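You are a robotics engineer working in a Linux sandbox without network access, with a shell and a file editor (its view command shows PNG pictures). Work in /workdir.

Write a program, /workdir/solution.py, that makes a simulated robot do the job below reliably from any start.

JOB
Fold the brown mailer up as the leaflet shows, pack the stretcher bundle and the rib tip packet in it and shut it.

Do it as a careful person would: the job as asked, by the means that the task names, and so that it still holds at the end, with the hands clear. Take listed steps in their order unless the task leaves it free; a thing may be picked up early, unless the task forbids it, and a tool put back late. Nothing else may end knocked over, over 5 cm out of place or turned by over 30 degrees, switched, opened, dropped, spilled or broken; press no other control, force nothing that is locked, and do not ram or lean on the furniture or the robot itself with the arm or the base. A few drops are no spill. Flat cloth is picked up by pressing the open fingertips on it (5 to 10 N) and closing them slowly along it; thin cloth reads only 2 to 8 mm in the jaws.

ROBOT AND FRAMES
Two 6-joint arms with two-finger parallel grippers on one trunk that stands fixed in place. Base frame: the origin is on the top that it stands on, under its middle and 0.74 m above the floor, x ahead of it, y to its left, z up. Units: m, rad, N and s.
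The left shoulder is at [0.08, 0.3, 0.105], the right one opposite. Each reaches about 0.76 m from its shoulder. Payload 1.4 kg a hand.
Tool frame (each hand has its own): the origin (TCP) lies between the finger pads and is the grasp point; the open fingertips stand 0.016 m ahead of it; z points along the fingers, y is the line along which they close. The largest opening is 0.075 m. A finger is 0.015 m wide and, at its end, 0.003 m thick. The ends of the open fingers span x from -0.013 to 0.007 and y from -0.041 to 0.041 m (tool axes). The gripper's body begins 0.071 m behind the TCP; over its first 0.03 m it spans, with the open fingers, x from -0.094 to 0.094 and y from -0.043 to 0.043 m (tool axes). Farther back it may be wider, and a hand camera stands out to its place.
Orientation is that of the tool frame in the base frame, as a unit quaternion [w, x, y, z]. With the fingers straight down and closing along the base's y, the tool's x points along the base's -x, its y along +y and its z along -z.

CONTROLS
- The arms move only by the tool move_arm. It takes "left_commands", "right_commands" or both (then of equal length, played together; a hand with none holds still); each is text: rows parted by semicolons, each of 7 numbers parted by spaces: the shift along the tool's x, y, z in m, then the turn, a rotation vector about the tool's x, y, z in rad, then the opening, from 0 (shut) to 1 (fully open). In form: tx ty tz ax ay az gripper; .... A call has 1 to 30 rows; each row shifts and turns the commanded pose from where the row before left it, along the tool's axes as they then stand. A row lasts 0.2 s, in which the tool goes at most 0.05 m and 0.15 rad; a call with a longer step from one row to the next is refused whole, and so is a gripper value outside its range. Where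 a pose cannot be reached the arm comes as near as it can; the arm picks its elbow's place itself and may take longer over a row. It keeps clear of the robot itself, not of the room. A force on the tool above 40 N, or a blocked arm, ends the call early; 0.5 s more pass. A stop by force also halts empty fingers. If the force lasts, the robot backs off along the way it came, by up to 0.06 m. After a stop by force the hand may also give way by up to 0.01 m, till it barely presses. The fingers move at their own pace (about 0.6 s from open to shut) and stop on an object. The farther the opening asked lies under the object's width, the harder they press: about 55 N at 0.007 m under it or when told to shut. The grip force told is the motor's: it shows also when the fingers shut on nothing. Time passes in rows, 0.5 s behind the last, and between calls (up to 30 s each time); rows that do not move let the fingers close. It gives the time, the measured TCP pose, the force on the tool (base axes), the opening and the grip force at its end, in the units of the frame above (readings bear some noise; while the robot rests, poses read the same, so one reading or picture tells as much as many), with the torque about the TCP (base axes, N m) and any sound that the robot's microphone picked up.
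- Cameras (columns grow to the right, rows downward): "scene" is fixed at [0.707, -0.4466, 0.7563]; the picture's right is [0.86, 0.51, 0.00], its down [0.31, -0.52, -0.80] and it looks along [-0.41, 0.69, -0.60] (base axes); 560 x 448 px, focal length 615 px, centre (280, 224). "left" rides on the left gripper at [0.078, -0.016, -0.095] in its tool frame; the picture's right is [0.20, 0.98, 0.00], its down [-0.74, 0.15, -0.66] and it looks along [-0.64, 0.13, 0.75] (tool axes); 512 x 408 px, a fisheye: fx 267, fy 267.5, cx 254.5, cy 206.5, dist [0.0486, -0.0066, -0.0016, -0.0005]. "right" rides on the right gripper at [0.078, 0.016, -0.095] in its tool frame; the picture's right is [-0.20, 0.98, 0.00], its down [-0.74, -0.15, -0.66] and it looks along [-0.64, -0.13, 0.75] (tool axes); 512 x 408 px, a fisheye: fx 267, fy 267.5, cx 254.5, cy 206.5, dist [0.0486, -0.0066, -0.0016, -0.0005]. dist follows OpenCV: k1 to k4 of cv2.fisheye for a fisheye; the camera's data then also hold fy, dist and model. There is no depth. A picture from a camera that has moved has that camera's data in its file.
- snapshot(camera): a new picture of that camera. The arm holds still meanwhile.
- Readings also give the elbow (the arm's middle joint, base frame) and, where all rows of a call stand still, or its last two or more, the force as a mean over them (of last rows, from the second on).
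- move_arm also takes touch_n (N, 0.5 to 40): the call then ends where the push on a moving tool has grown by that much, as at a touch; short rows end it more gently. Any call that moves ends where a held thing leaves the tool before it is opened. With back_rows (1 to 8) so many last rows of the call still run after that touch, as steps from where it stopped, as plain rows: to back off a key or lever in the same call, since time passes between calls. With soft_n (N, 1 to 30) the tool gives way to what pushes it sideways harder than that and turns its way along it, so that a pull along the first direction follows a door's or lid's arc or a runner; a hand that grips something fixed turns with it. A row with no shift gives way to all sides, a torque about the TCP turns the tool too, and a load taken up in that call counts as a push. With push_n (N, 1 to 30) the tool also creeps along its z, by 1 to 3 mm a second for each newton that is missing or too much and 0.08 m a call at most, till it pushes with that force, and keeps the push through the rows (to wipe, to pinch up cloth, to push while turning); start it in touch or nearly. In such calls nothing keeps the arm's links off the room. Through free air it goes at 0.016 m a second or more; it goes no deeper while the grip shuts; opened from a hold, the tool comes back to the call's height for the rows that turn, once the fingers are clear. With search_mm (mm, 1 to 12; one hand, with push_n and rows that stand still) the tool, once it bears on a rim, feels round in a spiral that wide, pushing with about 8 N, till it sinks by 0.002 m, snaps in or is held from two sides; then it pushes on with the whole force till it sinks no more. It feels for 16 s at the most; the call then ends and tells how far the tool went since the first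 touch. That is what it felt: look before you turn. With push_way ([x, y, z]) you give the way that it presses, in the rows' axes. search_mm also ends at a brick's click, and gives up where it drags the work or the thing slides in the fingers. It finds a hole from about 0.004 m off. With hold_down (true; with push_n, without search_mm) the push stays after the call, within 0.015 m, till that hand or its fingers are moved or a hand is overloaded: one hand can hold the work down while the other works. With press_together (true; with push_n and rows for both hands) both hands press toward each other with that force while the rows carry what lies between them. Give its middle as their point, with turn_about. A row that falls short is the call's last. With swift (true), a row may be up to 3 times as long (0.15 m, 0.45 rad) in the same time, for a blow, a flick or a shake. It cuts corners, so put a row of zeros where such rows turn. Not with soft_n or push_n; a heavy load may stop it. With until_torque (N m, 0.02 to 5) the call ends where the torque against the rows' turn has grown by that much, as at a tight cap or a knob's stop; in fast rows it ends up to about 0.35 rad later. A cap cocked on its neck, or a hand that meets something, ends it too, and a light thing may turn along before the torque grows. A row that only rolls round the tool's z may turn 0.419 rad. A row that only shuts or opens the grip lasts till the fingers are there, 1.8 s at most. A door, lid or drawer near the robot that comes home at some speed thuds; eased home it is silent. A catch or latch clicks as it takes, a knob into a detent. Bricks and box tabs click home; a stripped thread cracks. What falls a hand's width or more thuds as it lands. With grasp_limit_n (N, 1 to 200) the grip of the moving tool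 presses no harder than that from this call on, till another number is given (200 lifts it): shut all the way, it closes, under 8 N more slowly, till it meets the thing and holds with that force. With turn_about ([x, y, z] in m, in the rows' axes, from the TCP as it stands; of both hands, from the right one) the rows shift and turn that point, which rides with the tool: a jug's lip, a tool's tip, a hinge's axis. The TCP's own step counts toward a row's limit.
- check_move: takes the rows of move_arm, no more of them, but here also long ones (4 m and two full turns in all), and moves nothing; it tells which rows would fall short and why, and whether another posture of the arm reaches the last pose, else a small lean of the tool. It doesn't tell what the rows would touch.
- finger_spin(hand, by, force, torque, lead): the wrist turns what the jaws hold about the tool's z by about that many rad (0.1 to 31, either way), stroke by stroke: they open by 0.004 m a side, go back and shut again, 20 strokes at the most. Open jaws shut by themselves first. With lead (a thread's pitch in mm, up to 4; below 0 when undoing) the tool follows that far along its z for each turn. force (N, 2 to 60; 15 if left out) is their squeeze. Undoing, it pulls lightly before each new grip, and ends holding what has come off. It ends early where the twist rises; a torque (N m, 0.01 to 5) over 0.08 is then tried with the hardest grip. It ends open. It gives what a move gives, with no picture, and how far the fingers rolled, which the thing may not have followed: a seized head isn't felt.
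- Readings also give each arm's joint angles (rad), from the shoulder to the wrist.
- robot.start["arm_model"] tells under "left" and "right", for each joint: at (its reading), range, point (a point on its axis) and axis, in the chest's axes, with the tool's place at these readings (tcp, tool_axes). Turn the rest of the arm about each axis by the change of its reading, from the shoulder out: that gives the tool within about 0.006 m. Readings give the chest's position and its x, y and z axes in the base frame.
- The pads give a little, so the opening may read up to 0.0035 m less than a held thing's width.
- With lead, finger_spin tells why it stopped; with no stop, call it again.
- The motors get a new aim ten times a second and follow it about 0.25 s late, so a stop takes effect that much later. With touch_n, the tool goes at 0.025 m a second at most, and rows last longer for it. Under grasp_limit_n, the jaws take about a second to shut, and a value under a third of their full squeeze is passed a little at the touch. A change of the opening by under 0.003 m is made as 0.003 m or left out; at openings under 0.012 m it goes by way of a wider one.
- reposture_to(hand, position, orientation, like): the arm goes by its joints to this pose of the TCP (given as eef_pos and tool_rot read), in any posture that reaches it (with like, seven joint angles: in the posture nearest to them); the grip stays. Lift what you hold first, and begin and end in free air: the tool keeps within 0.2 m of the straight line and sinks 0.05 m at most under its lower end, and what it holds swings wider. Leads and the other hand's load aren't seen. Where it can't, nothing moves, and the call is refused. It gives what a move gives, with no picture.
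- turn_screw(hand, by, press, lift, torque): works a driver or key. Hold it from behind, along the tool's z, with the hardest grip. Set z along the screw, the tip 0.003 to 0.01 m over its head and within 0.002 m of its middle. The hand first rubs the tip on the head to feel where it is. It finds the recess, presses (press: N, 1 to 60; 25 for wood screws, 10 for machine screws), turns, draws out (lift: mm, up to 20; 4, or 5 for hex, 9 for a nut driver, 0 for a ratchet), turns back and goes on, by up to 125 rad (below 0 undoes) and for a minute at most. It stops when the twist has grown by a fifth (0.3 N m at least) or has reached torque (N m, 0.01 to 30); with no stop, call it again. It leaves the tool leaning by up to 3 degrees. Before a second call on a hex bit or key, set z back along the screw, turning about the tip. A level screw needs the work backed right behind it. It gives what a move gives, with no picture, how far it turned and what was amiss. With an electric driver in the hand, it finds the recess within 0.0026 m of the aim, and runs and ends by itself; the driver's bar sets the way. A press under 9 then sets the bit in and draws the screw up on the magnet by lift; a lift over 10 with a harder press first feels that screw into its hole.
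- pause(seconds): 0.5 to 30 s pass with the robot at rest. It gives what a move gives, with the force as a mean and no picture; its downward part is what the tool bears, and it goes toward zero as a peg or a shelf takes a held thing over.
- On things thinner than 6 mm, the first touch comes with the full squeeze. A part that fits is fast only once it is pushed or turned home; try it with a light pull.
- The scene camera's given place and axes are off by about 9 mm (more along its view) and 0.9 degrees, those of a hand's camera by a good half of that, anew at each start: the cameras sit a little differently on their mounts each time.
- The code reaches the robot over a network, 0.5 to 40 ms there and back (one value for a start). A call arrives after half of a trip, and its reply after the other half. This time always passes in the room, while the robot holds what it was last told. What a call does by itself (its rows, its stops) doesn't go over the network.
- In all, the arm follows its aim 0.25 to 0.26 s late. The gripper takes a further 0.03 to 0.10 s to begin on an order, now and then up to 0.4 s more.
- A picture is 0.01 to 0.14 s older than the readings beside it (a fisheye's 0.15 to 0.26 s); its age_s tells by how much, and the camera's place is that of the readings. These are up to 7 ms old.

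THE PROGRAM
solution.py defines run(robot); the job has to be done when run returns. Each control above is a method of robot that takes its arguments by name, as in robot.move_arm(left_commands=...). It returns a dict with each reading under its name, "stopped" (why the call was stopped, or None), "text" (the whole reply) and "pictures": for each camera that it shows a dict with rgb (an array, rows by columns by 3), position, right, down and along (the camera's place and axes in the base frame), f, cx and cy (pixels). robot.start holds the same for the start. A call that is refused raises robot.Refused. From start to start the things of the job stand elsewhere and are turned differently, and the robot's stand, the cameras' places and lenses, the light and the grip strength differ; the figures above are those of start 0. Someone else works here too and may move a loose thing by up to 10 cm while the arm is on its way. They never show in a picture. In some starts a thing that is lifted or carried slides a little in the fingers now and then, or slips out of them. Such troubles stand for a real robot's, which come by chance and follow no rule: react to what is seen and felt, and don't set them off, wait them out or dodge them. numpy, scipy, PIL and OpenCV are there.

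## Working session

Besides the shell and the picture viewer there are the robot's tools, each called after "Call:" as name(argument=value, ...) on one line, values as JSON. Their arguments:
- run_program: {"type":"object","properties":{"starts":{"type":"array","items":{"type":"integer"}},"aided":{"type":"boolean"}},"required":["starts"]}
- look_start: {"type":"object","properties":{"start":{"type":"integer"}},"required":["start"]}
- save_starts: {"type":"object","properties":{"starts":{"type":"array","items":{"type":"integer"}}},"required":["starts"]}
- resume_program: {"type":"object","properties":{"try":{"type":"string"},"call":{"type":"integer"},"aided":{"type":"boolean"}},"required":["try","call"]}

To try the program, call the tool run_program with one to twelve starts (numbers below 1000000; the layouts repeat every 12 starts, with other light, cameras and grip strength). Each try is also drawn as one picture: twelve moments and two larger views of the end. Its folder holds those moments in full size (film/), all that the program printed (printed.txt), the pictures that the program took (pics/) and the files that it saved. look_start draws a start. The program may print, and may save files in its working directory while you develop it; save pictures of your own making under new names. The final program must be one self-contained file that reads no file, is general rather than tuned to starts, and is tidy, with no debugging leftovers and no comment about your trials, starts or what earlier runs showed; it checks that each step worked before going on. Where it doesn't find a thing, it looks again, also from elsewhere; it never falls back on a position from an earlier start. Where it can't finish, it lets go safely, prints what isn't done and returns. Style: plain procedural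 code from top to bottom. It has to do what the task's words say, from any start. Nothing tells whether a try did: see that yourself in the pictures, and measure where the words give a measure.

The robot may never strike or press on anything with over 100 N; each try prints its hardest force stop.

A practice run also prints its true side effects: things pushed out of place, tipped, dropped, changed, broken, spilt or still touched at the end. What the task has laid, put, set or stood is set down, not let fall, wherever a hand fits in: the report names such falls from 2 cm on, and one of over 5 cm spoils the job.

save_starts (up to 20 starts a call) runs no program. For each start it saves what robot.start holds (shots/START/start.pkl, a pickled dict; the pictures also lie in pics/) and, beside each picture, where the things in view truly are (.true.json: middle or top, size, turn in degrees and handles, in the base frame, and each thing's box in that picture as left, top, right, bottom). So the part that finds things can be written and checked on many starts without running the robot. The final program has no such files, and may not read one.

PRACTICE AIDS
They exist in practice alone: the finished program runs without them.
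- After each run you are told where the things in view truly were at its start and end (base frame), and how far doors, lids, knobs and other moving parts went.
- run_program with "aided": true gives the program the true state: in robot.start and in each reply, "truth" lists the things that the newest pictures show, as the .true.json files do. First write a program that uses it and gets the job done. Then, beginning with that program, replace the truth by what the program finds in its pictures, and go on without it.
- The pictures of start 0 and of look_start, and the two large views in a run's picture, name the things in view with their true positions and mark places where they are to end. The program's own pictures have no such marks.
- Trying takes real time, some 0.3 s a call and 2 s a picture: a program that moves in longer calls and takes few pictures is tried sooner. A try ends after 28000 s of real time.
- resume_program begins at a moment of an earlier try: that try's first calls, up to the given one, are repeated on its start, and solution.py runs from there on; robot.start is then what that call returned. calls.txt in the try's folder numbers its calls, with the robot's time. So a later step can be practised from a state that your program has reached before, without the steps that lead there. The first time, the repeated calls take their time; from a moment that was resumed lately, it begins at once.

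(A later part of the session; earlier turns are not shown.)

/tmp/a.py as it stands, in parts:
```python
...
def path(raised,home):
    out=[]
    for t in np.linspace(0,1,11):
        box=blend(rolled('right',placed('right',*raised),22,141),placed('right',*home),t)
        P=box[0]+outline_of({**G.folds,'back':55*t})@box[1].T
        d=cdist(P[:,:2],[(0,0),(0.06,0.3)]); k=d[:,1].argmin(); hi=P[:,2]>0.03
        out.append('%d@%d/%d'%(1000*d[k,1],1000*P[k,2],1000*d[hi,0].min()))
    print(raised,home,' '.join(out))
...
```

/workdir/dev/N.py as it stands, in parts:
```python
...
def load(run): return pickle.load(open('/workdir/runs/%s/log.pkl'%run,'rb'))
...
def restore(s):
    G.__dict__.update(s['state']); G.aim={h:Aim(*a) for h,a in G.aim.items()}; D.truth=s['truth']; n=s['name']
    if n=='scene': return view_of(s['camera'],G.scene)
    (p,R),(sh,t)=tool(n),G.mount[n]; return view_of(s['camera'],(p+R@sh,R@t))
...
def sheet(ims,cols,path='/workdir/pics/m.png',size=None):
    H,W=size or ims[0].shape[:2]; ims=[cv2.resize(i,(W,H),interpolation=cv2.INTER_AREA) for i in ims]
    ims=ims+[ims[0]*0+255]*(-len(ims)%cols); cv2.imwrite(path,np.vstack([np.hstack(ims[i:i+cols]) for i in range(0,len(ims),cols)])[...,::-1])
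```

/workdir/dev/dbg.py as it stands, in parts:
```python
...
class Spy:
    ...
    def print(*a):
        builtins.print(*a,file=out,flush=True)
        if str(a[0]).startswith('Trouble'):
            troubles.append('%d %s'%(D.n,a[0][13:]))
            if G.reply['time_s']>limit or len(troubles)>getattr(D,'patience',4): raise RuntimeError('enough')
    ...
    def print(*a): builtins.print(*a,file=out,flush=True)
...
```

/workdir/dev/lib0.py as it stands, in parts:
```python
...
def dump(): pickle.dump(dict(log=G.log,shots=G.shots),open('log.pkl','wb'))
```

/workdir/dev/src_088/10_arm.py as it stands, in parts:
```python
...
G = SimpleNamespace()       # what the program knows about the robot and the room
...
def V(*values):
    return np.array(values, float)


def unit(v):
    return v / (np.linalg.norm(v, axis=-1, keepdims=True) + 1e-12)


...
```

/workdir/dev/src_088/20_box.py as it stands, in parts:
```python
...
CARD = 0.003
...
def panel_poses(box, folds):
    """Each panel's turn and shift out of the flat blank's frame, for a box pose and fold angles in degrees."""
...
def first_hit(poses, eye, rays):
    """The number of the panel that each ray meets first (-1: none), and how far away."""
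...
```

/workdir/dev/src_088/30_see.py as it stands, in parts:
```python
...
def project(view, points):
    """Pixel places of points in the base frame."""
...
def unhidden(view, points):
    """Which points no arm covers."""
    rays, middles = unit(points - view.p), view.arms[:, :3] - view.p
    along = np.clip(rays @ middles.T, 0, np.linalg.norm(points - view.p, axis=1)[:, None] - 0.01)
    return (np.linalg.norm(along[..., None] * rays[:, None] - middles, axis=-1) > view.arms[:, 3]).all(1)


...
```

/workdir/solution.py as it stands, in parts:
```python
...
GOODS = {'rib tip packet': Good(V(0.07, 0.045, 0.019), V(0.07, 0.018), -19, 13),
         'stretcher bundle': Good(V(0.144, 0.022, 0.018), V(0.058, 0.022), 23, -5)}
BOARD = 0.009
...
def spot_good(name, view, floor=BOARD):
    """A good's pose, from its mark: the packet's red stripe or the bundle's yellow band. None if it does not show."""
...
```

View /workdir/pics/m.png

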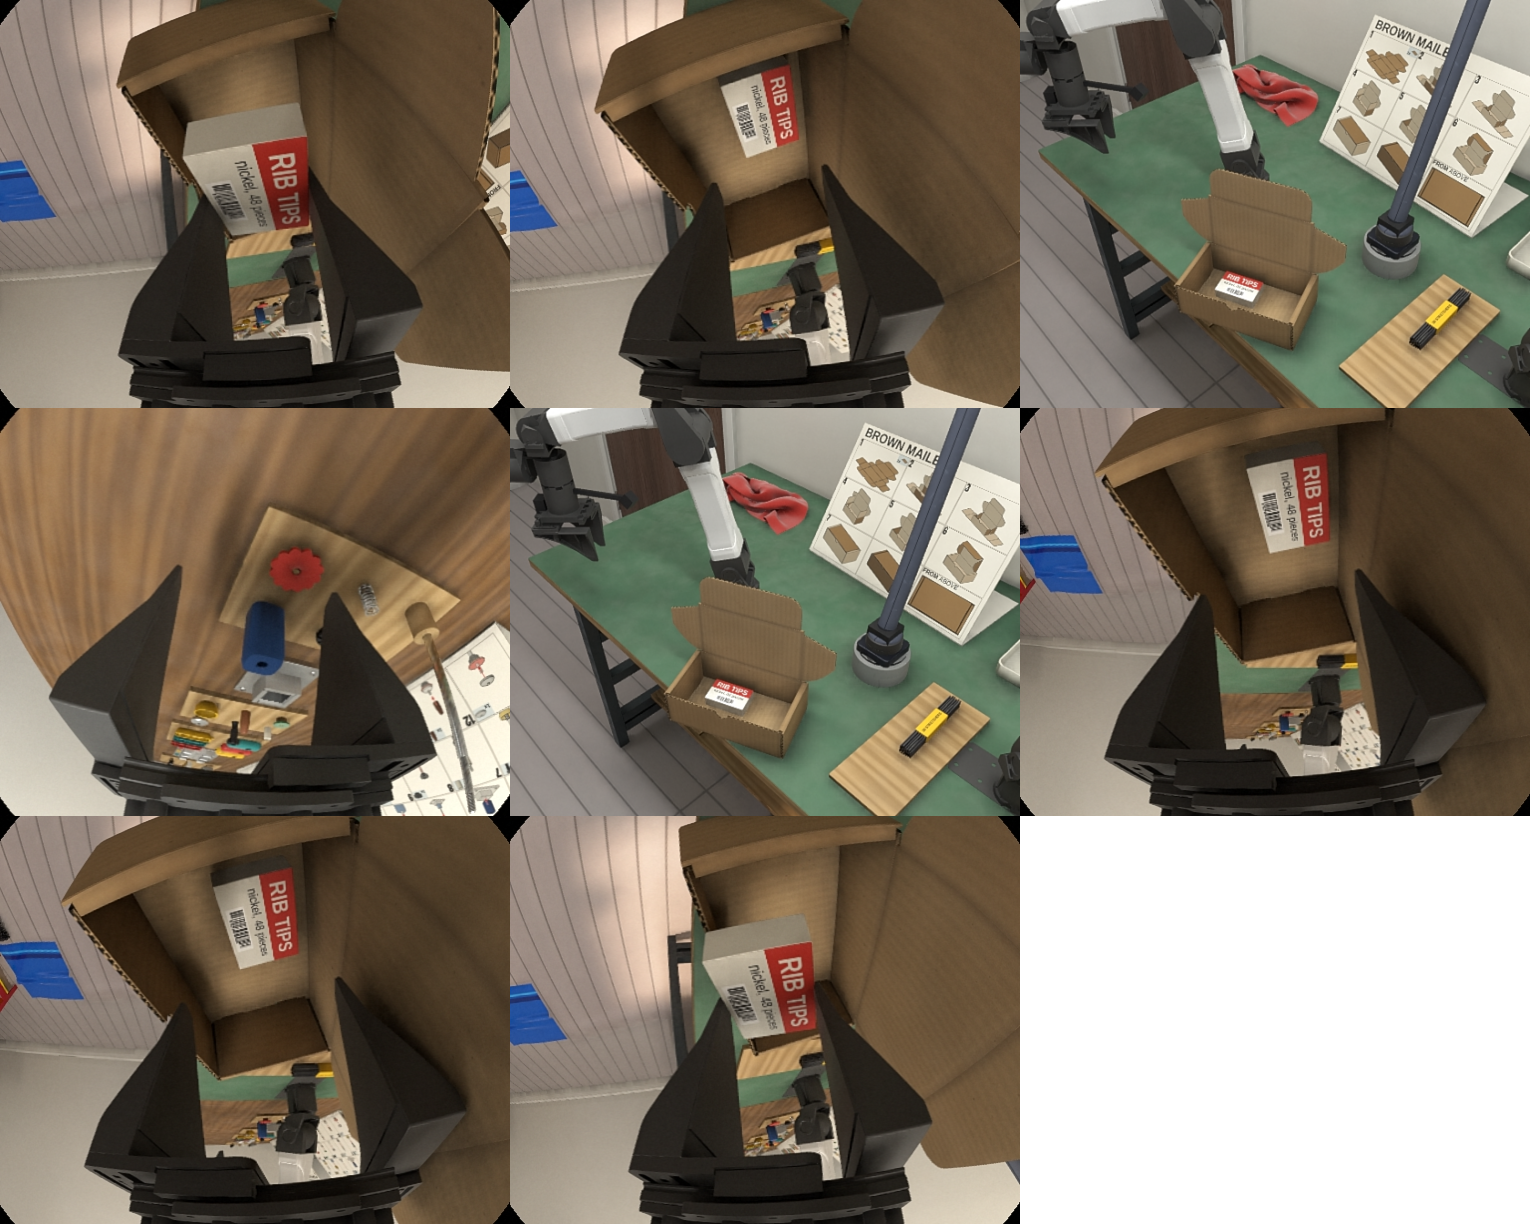

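```bash
cd /workdir && cat dev/N.py && cat src/30_see.py
```

```text
import glob,json,pickle
for _f in sorted(glob.glob('/workdir/src/[1-8]*.py'))+['/workdir/dev/dbg.py']: exec(compile(open(_f).read(),_f,'exec'))
def load(run): return pickle.load(open('/workdir/runs/%s/log.pkl'%run,'rb'))
G.goods={}
def restore(s):
    G.__dict__.update(s['state']); G.aim={h:Aim(*a) for h,a in G.aim.items()}; D.truth=s['truth']; n=s['name']
    if n=='scene': return view_of(s['camera'],G.scene)
    (p,R),(sh,t)=tool(n),G.mount[n]; return view_of(s['camera'],(p+R@sh,R@t))
def overlay(view,box,folds,scale=1,col=(255,0,255),im=None):
    if im is None: im=cv2.resize(view.camera['rgb'],None,fx=scale,fy=scale,interpolation=cv2.INTER_CUBIC)
    for k,(p,R) in panel_poses(box,folds).items():
        o=PANELS[k].outline; pts=np.vstack([np.linspace(a,b,12) for a,b in zip(o,np.roll(o,-1,0))])
        uv=(project(view,np.column_stack([pts,np.full(len(pts),CARD/2)])@R.T+p)+0.5)*scale-0.5
        for a,b in zip(uv[:-1],uv[1:]):
            if max(np.abs(a).max(),np.abs(b).max())<700*scale: cv2.line(im,tuple((a*16).astype(int)),tuple((b*16).astype(int)),col,1,cv2.LINE_AA,4)
    return im
def sheet(ims,cols,path='/workdir/pics/m.png',size=None):
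    H,W=size or ims[0].shape[:2]; ims=[cv2.resize(i,(W,H),interpolation=cv2.INTER_AREA) for i in ims]
    ims=ims+[ims[0]*0+255]*(-len(ims)%cols); cv2.imwrite(path,np.vstack([np.hstack(ims[i:i+cols]) for i in range(0,len(ims),cols)])[...,::-1])
# ---------------------------------------------------------------- seeing

def project(view, points):
    """Pixel places of points in the base frame."""
    cam = view.camera
    x, y, z = np.moveaxis((points - view.p) @ view.R, -1, 0)
    if 'dist' not in cam:
        z = np.maximum(z, 1e-3)
        return np.stack([cam['cx'] + cam['f'] * x / z, cam['cy'] + cam['f'] * y / z], -1)
    r = np.hypot(x, y) + 1e-12
    angle = np.arctan2(r, z)
    bent = angle * np.polyval([*cam['dist'][::-1], 1], np.minimum(angle, 1.45) ** 2) + 10 * (angle > 1.45)
    return np.stack([cam['cx'] + cam['f'] * bent * x / r, cam['cy'] + cam['fy'] * bent * y / r], -1)


def sample(image, pixels):
    if not pixels.size:
        return np.zeros(pixels.shape[:2] + image.shape[2:])
    pixels = pixels.astype(np.float32)
    return cv2.remap(image, pixels[..., 0], pixels[..., 1], cv2.INTER_LINEAR, borderValue=0)


def view_of(camera, pose=None):
    """A picture with its camera's place; without a pose, the one that the robot tells."""
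    p, R = pose or (np.array(camera['position']), np.column_stack([camera['right'], camera['down'], camera['along']]))
    arms = np.vstack([fine_balls(h, read_joints(h) + G.offset[h], width(h) / 0.075) for h in SIDE])
    return SimpleNamespace(camera=camera, p=p, R=R, rgb=cv2.GaussianBlur(camera['rgb'].astype(np.float32), (0, 0), 0.7),
                           arms=arms[np.linalg.norm(arms[:, :3] - p, axis=1) > arms[:, 3] + 0.02])


def look(name):
    camera = G.robot.snapshot(camera=name)['pictures'][name]
    if name == 'scene':
        return view_of(camera, G.scene)
    (p, R), (shift, turn) = tool(name), G.mount[name]
    return view_of(camera, (p + R @ shift, R @ turn))


def redness(rgb):
    """Above zero for card, below for the green table."""
    return (rgb[..., 0] - rgb[..., 1]) / (rgb.sum(-1) + 30)


def tan(rgb):
    """About 0.2 for card, 0 for anything grey and -0.15 for the table, give or take the camera's tint."""
    r, g, b = np.moveaxis(rgb, -1, 0)
    r = np.where(r > 243, np.maximum(r, 2 * g - b), r)      # in bright light the red is cut off first
    return (2 * r - g - b) / (r + g + b + 30)


def unhidden(view, points):
    """Which points no arm covers."""
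    rays, middles = unit(points - view.p), view.arms[:, :3] - view.p
    along = np.clip(rays @ middles.T, 0, np.linalg.norm(points - view.p, axis=1)[:, None] - 0.01)
    return (np.linalg.norm(along[..., None] * rays[:, None] - middles, axis=-1) > view.arms[:, 3]).all(1)


def from_above(view, height=0.0, cell=0.0025):
    """The picture redrawn as a map of a level plane, and each of its cells' places."""
    x, y = np.meshgrid(np.arange(-0.2, 0.65, cell), np.arange(-0.8, 0.85, cell), indexing='ij')
    points = np.stack([x, y, np.full_like(x, height)], -1)
    return sample(view.rgb, project(view, points)), points


FINGER_RIM = np.array([(7, 15, -33), (7, 6.6, -14), (7, 3.7, 1), (7, 2.4, 9), (6, 1.9, 14.5), (5, 1.2, 15.9),
                       (4, 0.3, 15.6), (-4, 0, 15.3), (-9.5, 0, 11), (-13, 0, 6.8), (-21, 0, -3), (-30, 0, -15.5)]) / 1000


def find_mount(h, camera):
    """Where a hand's camera sits in its tool frame, from the outline of the open fingers."""
    view = view_of(camera)
    p, R = read_pose(h)
    p0, R0 = view.p, view.R = R.T @ (view.p - p), R.T @ view.R
    light = view.rgb.max(2) + 15
    points, ahead, sides = [], [], []
    for s in (-1, 1):
        rim = FINGER_RIM * [1, s, 1] + [0, s * width(h) / 2, 0]
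        for a, b in zip(rim[:-1], rim[1:]):
            n = int(np.clip(np.linalg.norm(b - a) / 0.003, 2, 5))
            points += [a + (b - a) * (i + 0.5) / n for i in range(n)]
            ahead += [1e-4 * unit(b - a)] * n
            sides += [[s]] * n
    points = np.array(points)
    out = unit(project(view, points + ahead) - project(view, points))[:, ::-1] * [-1, 1] * sides
    grid = np.arange(-0.012, 0.0121, 0.001)
    shifts = np.stack(np.meshgrid(grid, grid, 1.5 * grid[::3]), -1).reshape(-1, 3) @ R0.T
    pixels = project(view, points - shifts[:, None])
    contrast = np.log((sample(light, pixels + 2 * out) + 1) / (sample(light, pixels - 2 * out) + 1))
    change = np.r_[shifts[np.clip(contrast, -0.1, 0.35).mean(1).argmax()], ZERO]

    def seen(change):
        view.p, view.R = p0 + change[:3], turned(change[3:]) @ R0
        return project(view, points)

    for span in (4, 3, 2, 2):
        pixels, steps = seen(change), np.arange(-span - 1, span + 1.01, 0.25)
        profile = sample(light, pixels[:, None] + steps[:, None] * out[:, None])
        rise = profile[:, 8:] - profile[:, :-8]
        edge, clear = pixels + steps[4:-4][rise.argmax(1), None] * out, rise.max(1) > 8
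        change = least_squares(lambda c: np.r_[softened(((seen(c) - edge) * out).sum(1)[clear], 0.7),
                                               c[:3] / 0.005, c[3:] / 0.003], change, x_scale=0.001).x
    seen(change)
    return view.p, view.R


def softened(errors, scale):
    """Errors whose squares grow only slowly beyond `scale`."""
    return np.sign(errors) * scale * np.sqrt(np.log1p((errors / scale) ** 2))


def find_table_edge(view, y):
    """How far ahead the table's green top ends at a place along its edge, which may run a little askew."""
    rgb, points = from_above(view)
    green = points[cv2.erode(np.uint8((redness(rgb) < -0.04) & (rgb[..., 1] > rgb[..., 2])), np.ones((3, 3))) > 0]
    if len(green) < 1000:
        raise Failed('the table is not in view')
    ends = [green[:, 0] + slope * (y - green[:, 1]) for slope in np.linspace(-0.07, 0.07, 29)]
    ends = [(np.sum(x > np.sort(x)[-30] - 0.006), np.sort(x)[-30]) for x in ends]
    return max(ends)[1] + 0.0025


def search_blank(view, headings=range(0, 360, 3), near=None):
    """The flat blank's pose, to a few mm, and how well it fits (1 at best)."""
    cell = 0.005
    rgb, points = from_above(view, cell=cell)
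    red = redness(rgb)
    score = cv2.copyMakeBorder((red > 0.03).astype(np.float32) - (red < -0.03), 64, 64, 64, 64, cv2.BORDER_CONSTANT)
    best = (-2, None)
    for heading in headings:
        shape = np.zeros((129, 129), np.uint8)
        for panel in PANELS.values():
            corners = (panel.outline @ Rz(rad(heading))[:2, :2].T / cell + 64)[:, ::-1]
            cv2.fillPoly(shape, [np.round(corners * 16).astype(np.int32)], 1, shift=4)
        pattern = 2.0 * shape - cv2.dilate(shape, np.ones((11, 11), np.uint8))
        fits = cv2.matchTemplate(score, pattern.astype(np.float32), cv2.TM_CCORR) / np.abs(pattern).sum()
        if near is not None:
            fits[np.linalg.norm(points - near, axis=-1) > 0.08] = -1
        if fits.max() > best[0]:
            best = fits.max(), (points[np.unravel_index(fits.argmax(), fits.shape)], Rz(rad(heading)))
    return best[1], best[0]


def rim_in_room(poses, index):
    p, R = (np.array(column)[RIM_PANEL[index]] for column in zip(*poses.values()))
    return np.einsum('nij,nj->ni', R, RIM_POINT[index]) + p, np.einsum('nij,nj->ni', R, RIM_OUT[index]), R[:, :, 2]


def trace_outline(view, poses, span):
    """Where the mailer's outline shows, within `span` pixels of where it is expected.

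    Gives the rim points' numbers, their steps to the card's corner, the pixels found and the ways outward."""
    points, out, normal = rim_in_room(poses, slice(None))
    away = unit(np.cross(np.cross(normal, out), points - view.p))
    away *= np.sign((away * out).sum(1))[:, None]
    corner = np.sign((away * normal).sum(1))[:, None] * normal * CARD / 2
    points = points + corner
    free = unhidden(view, points)
    for gap in (0.001, 0.005):
        free &= first_hit(poses, view.p, unit(points + gap * away - view.p))[0] < 0
    index = np.nonzero(free)[0]
    points, away = points[index], away[index]
    pixels = project(view, points)
    along = unit(project(view, points + 0.001 * np.cross(away, unit(points - view.p))) - pixels)
    across = along[:, ::-1] * [-1, 1]
    across *= np.sign(((project(view, points + 0.001 * away) - pixels) * across).sum(1))[:, None]
    steps = np.arange(-span - 3, span + 3.01, 0.5)
    profile = sample(view.rgb, pixels[:, None] + steps[:, None] * across[:, None])
    colour, light, shown = tan(profile), np.log(profile + 10), profile.sum(-1) > 25
    card = np.median(colour[shown[:, 0], 0]) - 0.1 if shown[:, 0].any() else 1
    drop = np.linalg.norm(light[:, 4:-8] - light[:, 8:-4], axis=-1) * shown[:, 12:]
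    drop *= (colour[:, :-12] > card) & (colour[:, 12:] < card - 0.03)
    peak = drop.argmax(1)
    good = (drop.max(1) > 0.15) & (peak > 0) & (peak < drop.shape[1] - 1)
    a, b, c = (drop[good, peak[good] + k] for k in (-1, 0, 1))
    offset = steps[6:-6][peak[good]] + 0.5 * np.clip(0.5 * (a - c) / (a - 2 * b + c - 1e-9), -0.5, 0.5)
    return index[good], corner[index[good]], pixels[good] + offset[:, None] * across[good], across[good]


def hangs_on(name, hinge):
    return name is not None and (name == hinge or hangs_on(PANELS[name].parent, hinge))


ON_TABLE = V(0.03, 0.03, 0.001, 0.004, 0.004, 0.2)      # how far a pose may be off: m and rad
NEAR = V(0.005, 0.005, 0.001, 0.004, 0.004, 0.03)
HELD = V(0.004, 0.004, 0.003, 0.015, 0.015, 0.025)
ANYWHERE = V(0.02, 0.02, 0.02, 0.08, 0.08, 0.08)
JOINT_PLAY = rad(V(0.4, 0.4, 0.4, 0.8, 0.8, 1.5))


def fit_mailer(view, box, folds, doubt=ON_TABLE, loose={}, spans=(16, 10, 6, 4, 3), h=None):
    """Refine the mailer's pose, and the folds named in `loose` (with their doubt in degrees), on its outline.

    With the hand that took the picture, its joints' offsets are refined too."""
    prior = np.diag(9 / np.r_[doubt, JOINT_PLAY, rad(list(loose.values()))] ** 2)
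    swings = np.array([[hangs_on(name, hinge) for hinge in loose] for name in PANELS], float)
    change, pivots, axes = np.zeros(len(prior)), np.zeros((6, 3)), np.zeros((6, 3))

    def state():
        return ((box[0] + change[:3], turned(change[3:6]) @ box[1]),
                {**folds, **{name: folds.get(name, 0) + deg(a) for name, a in zip(loose, change[12:])}})

    for span in spans:
        index, corner, edge, across = trace_outline(view, panel_poses(*state()), span)
        for _ in range(3 * (len(index) > 10)):
            poses = panel_poses(*state())
            if h:
                pivots, axes, p, R = links(h, read_joints(h) + G.offset[h] + change[6:12])
                view.p, view.R = p + R @ G.mount[h][0], R @ G.mount[h][1]
            points = rim_in_room(poses, index)[0] + corner
            pixels = project(view, points)
            slope = np.column_stack([((project(view, points + 1e-5 * e) - pixels) * across).sum(1) / 1e-5 for e in np.eye(3)])
            columns = [slope, np.cross(points - poses['bottom'][0], slope)]
            columns += [np.cross(slope, points - pivot) @ axis for pivot, axis in zip(pivots, axes)]
            for k, name in enumerate(loose):
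                p, R = poses[name]
                columns.append(np.cross(points - p - R @ PANELS[name].point, slope) @ R @ PANELS[name].axis * swings[RIM_PANEL[index], k])
            slopes, errors = np.column_stack(columns), ((pixels - edge) * across).sum(1)
            weighed = slopes.T / (1 + (errors / max(0.7, span / 4)) ** 2)
            change -= np.linalg.solve(weighed @ slopes + prior, weighed @ errors + prior @ change)
    if len(index) <= 10:
        return SimpleNamespace(box=box, folds=folds, support=0, traced=1)
    box, folds = state()
    return SimpleNamespace(box=box, folds=folds, support=int((np.abs(errors) < 1.2).sum()), traced=len(errors),
                           offset=change[6:12], spread=np.linalg.inv(weighed @ slopes + prior))


def outline_of(folds):
    return rim_in_room(panel_poses((ZERO, np.eye(3)), folds), slice(None))[0]


def silhouette(view, box, outline):
    shape = np.zeros(view.rgb.shape[:2], np.uint8)
    pixels = np.int32(np.clip(np.round(project(view, box[0] + outline @ box[1].T)), -3000, 3000))
    for k in range(len(PANELS)):
        cv2.fillPoly(shape, [pixels[RIM_PANEL == k]], 1)
    return shape > 0


def card_in(view):
    """For each pixel 1 if it has the card's colour, -1 if not, and 0 where an arm or the wooden board may be."""
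    clear, others = np.ones(view.rgb.shape[:2], np.uint8), np.vstack([view.arms, G.board * [1, 1, 1, 1.5]])
    for ball in others[(others[:, :3] - view.p) @ view.R[:, 2] > 0.02]:
        size = 1.15 * view.camera['f'] * np.arcsin(ball[3] / np.linalg.norm(ball[:3] - view.p))
        cv2.circle(clear, np.int32(project(view, ball[:3])).tolist(), int(size + 2), 0, -1)
    colour = tan(view.rgb)
    card = np.median(np.r_[colour[silhouette(view, G.box, outline_of(G.folds)) & (clear > 0) & (colour > 0.1)], 0.2])
    return np.clip((colour - card + 0.1) / 0.03, -1, 1) * clear


def search_pose(view, card):
    """The pose near the last known one in which the mailer's silhouette covers the most card."""
    outline, best = outline_of(G.folds), G.box
    for step, reach in ((0.03, 4), (0.012, 2), (0.005, 1)):
        shifts = step * np.arange(-reach, reach + 1)
        best = max(((best[0] + V(x, y, 0), Rz(5 * turn) @ best[1]) for x, y, turn in itertools.product(shifts, repeat=3)),
                   key=lambda box: card[silhouette(view, box, outline)].sum())
    return best


def rim_score(view, box, folds, hinge):
    """How many more points on the cut rim of what hangs on a hinge show as an edge than do not."""
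    poses = panel_poses(box, folds)
    points, out, normal = rim_in_room(poses, RIM_CUT & np.array([hangs_on(name, hinge) for name in PANELS])[RIM_PANEL])
    pixels, distance = project(view, points), np.linalg.norm(points - view.p, axis=1)
    across = unit(project(view, points + 0.001 * np.cross(normal, out)) - pixels)[:, ::-1] * [-1, 1]
    profile = sample(view.rgb, pixels[:, None] + np.arange(-2.5, 3)[:, None] * across[:, None])
    shown = unhidden(view, points) & (first_hit(poses, view.p, unit(points - view.p))[1] > distance - 0.006)
    contrast = np.ptp(np.log(profile[shown & (profile.sum(-1).min(1) > 25)] + 10), axis=1).max(-1)
    return np.clip((contrast - 0.15) / 0.05, -1, 1).sum()


def search_folds(view, card, box, folds, names):
    """The folds, with those named set to another angle where the silhouette and the edges call for it."""
    def worth(name, angle):
        tried = {**folds, name: angle}
        return (weight * card[silhouette(view, box, outline_of(tried))].sum() + rim_score(view, box, tried, name)
                - min(26, 0.8 * abs(angle - folds[name])))

    weight = 3e4 * (np.linalg.norm(box[0] - view.p) / view.camera['f']) ** 2
    for name in names:
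        folds = {**folds, name: max((folds[name], *range(-15, 100, 4)), key=lambda angle: worth(name, angle))}
    return folds


def levelled(box):
    return box[0] * [1, 1, 0], Rz(rad(heading_of(box[1])))


def locate(camera, names, tilted):
    """The best fit of the mailer to a new picture, with the named folds open to doubt; None if it is no good."""
    h, view = camera if camera in SIDE else None, look(camera)
    card, place = card_in(view), (view.p, view.R)
    doubt = HELD if tilted else NEAR if h else ON_TABLE
    loose = {name: 8 if name in names else 3 if tilted or G.folds[name] > 5 else 0.7 for name in list(PANELS)[1:]}

    def fit(box, folds):
        view.p, view.R = place
        found = fit_mailer(view, box, folds, doubt, loose, (30, 22, 15, 10, 6, 4, 3)[2 * (not h):], h)
        within = card[silhouette(view, found.box, outline_of(found.folds))]
        found.missing = (within < -0.5).sum() / (1 + np.count_nonzero(within))
        found.good = found.support > max(30, found.traced / 2) and found.missing < 0.25
        view.p, view.R = place
        return found

    def best():
        return max(tries, key=lambda f: f.support * (1 - f.missing) * (1 + f.good) * (1 + 0.1 * (f is tries[0])))

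    tries = [fit(G.box, G.folds)]
    if not tilted:
        tries += [fit(tries[0].box, tries[0].folds), fit(search_pose(view, card), G.folds)]
    found = best()
    if names and not h:
        tries += [fit(f.box, search_folds(view, card, f.box, f.folds, names)) for f in tries[1:]]
        found = fit(best().box, search_folds(view, card, best().box, best().folds, names))
        found = found if found.good else best()
    D.tries = tries  # dbg
    if found.good:
        G.box = found.box if tilted else levelled(found.box)
        G.folds.update({name: found.folds[name] for name in names})
        return found


def observe(*names, tilted=False):
    """Bring the mailer's pose and some folds up to date, if the scene camera sees enough of it."""
    return locate('scene', names, tilted)


def expect(folds):
    """Check that some folds have come to rest near the given angles."""
    G.folds.update(folds)
    observe(*folds)
    for name, angle in folds.items():
        if G.folds[name] < angle - 25:
            raise Failed('the fold of the %s has not held' % name)


def sight(h, *names, tilted=False):
    """Look with a hand that hovers near the mailer, and set right both its own place and the mailer's."""
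    before = G.box
    found = locate(h, names, tilted)
    if not (found or observe(tilted=tilted)) or np.linalg.norm(G.box[0] - before[0]) > 0.035:
        raise Failed('the mailer is not where it should be')
    if found:
        set_offset(h, G.offset[h] + found.offset)
```

```bash
cd /workdir && cat > dev/c12.py <<'E'
# spot_good on all saved shots of the goods steps
import sys; sys.path.insert(0,'/workdir/dev')
from N import *
from multiprocessing import Pool
def one(run):
    out=[]
    try: L=load(run)
    except Exception as e: return out
    for s in L['shots']:
        if not ('good' in s['tag'] or 'packet' in s['tag'] or 'bundle' in s['tag'] or s['tag']=='start') or not s['truth'] or 'edge' not in s['state'] or s['state'].get('scene') is None: continue
        try: view=restore(s)
        except Exception as e: continue
        for name in GOODS:
            t=s['truth'].get(name)
            if not t: continue
            c=V(*t['centre'])+getattr(G,'dbg_shift',0)
            if c[2]>0.03: continue
            inbox=c[2]<0.0155
            uv=project(view,c[None])[0]; H,W=view.rgb.shape[:2]
            hid=first_hit(panel_poses(G.box,G.folds),view.p,unit(c+0.009*Z-view.p)[None])[1][0]<np.linalg.norm(c+0.009*Z-view.p)-0.005
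            vis=bool(30<uv[0]<W-30 and 30<uv[1]<H-30 and unhidden(view,c[None])[0] and not hid and (s['name']=='scene' or np.linalg.norm(c-view.p)<0.25))
            f=spot_good(name,view,CARD if inbox and s['name']!='scene' else BOARD)
            e=np.linalg.norm((f[0]-c)[:2]) if f else None
            out.append((run,s['n'],s['name']=='scene',name,bool(inbox),vis,e))
    return out
if __name__=='__main__':
    runs=[r.split('/')[-1] for p in sys.argv[1:] for r in sorted(glob.glob('/workdir/runs/%s_start*'%p))]
    R=[x for o in Pool(12).map(one,runs) for x in o]
    pickle.dump(R,open('/tmp/c12.pkl','wb'))
    for name in GOODS:
      for sc in (True,False):
        for ib in (False,True):
            S=[r for r in R if r[2]==sc and r[3]==name and r[4]==ib]
            v=[r for r in S if r[5]]
            print(name,'scene' if sc else 'hand','box' if ib else 'board','visible',len(v),'missed',[(r[0][:3]+r[0][9:],r[1]) for r in v if r[6] is None][:8],sum(r[6] is None for r in v),'wrong',[(r[0][:3]+r[0][9:],r[1],round(1000*r[6])) for r in S if r[6] and r[6]>0.03])
E
cd dev && nproc && time python3 c12.py 085 086 087 088
```

```text
2
rib tip packet scene board visible 124 missed [('087171', 49), ('087171', 52), ('087171', 56), ('087171', 62), ('087175', 267), ('08864', 46), ('08864', 49), ('08864', 53)] 13 wrong []
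rib tip packet scene box visible 85 missed [('08865', 278), ('08865', 279), ('08865', 297), ('08882', 259), ('08882', 260), ('08882', 277)] 6 wrong []
rib tip packet hand board visible 47 missed [] 0 wrong [('087169', 250, 440), ('087169', 316, 433), ('08873', 261, 466)]
rib tip packet hand box visible 73 missed [('087170', 259), ('08861', 306), ('08873', 292), ('08885', 303)] 4 wrong [('087178', 269, 200), ('088178', 262, 197), ('08861', 274, 754), ('08870', 254, 203), ('08885', 279, 751), ('08894', 262, 181), ('08894', 274, 182)]
stretcher bundle scene board visible 183 missed [('08864', 255)] 1 wrong []
stretcher bundle scene box visible 21 missed [('08864', 297)] 1 wrong []
stretcher bundle hand board visible 84 missed [] 0 wrong [('08885', 289, 35)]
stretcher bundle hand box visible 22 missed [] 0 wrong []
real	0m56.469s
user	1m30.118s
sys	0m18.494s
```

```bash
cd /workdir && cat > dev/c13.py <<'E'
import sys; sys.path.insert(0,'/workdir/dev')
from N import *
ims=[]
for a in sys.argv[2:]:
    r,n=a.split(':'); L=load(r[:3]+'_start'+r[3:]); s=[s for s in L['shots'] if s['n']==int(n)][0]; view=restore(s)
    name=[k for k in GOODS if sys.argv[1] in k][0]; c=V(*s['truth'][name]['centre'])+G.dbg_shift
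    f=spot_good(name,view,CARD if c[2]<0.0155 and s['name']!='scene' else BOARD)
    im=view.camera['rgb'].copy()
    cv2.circle(im,tuple(project(view,c).astype(int).tolist()),22,(0,255,0),1)
    if f: cv2.circle(im,tuple(project(view,f[0]).astype(int).tolist()),16,(255,0,255),2)
    print(a,s['tag'],c.round(3),f and f[0].round(3)); ims.append(im)
sheet(ims,3,size=(408,510))
E
cd dev && python3 c13.py packet 08861:274 08861:306 08870:254 087169:250 08864:46 087171:49 08865:278 08882:259 087175:267
```

```text
08861:274 the first good [ 0.245 -0.126  0.013] [0.087 0.612 0.012]
08861:306 the first good [ 0.231 -0.132  0.013] None
08870:254 the second good [ 0.243 -0.029  0.013] [0.354 0.141 0.012]
087169:250 the rib tip packet [0.166 0.147 0.019] [0.072 0.577 0.018]
08864:46 start [0.16  0.479 0.019] None
087171:49 start [0.22  0.649 0.019] None
08865:278 the first good [0.217 0.022 0.013] None
08882:259 the first good [ 0.239 -0.038  0.013] None
087175:267 the rib tip packet [0.239 0.503 0.019] None
```

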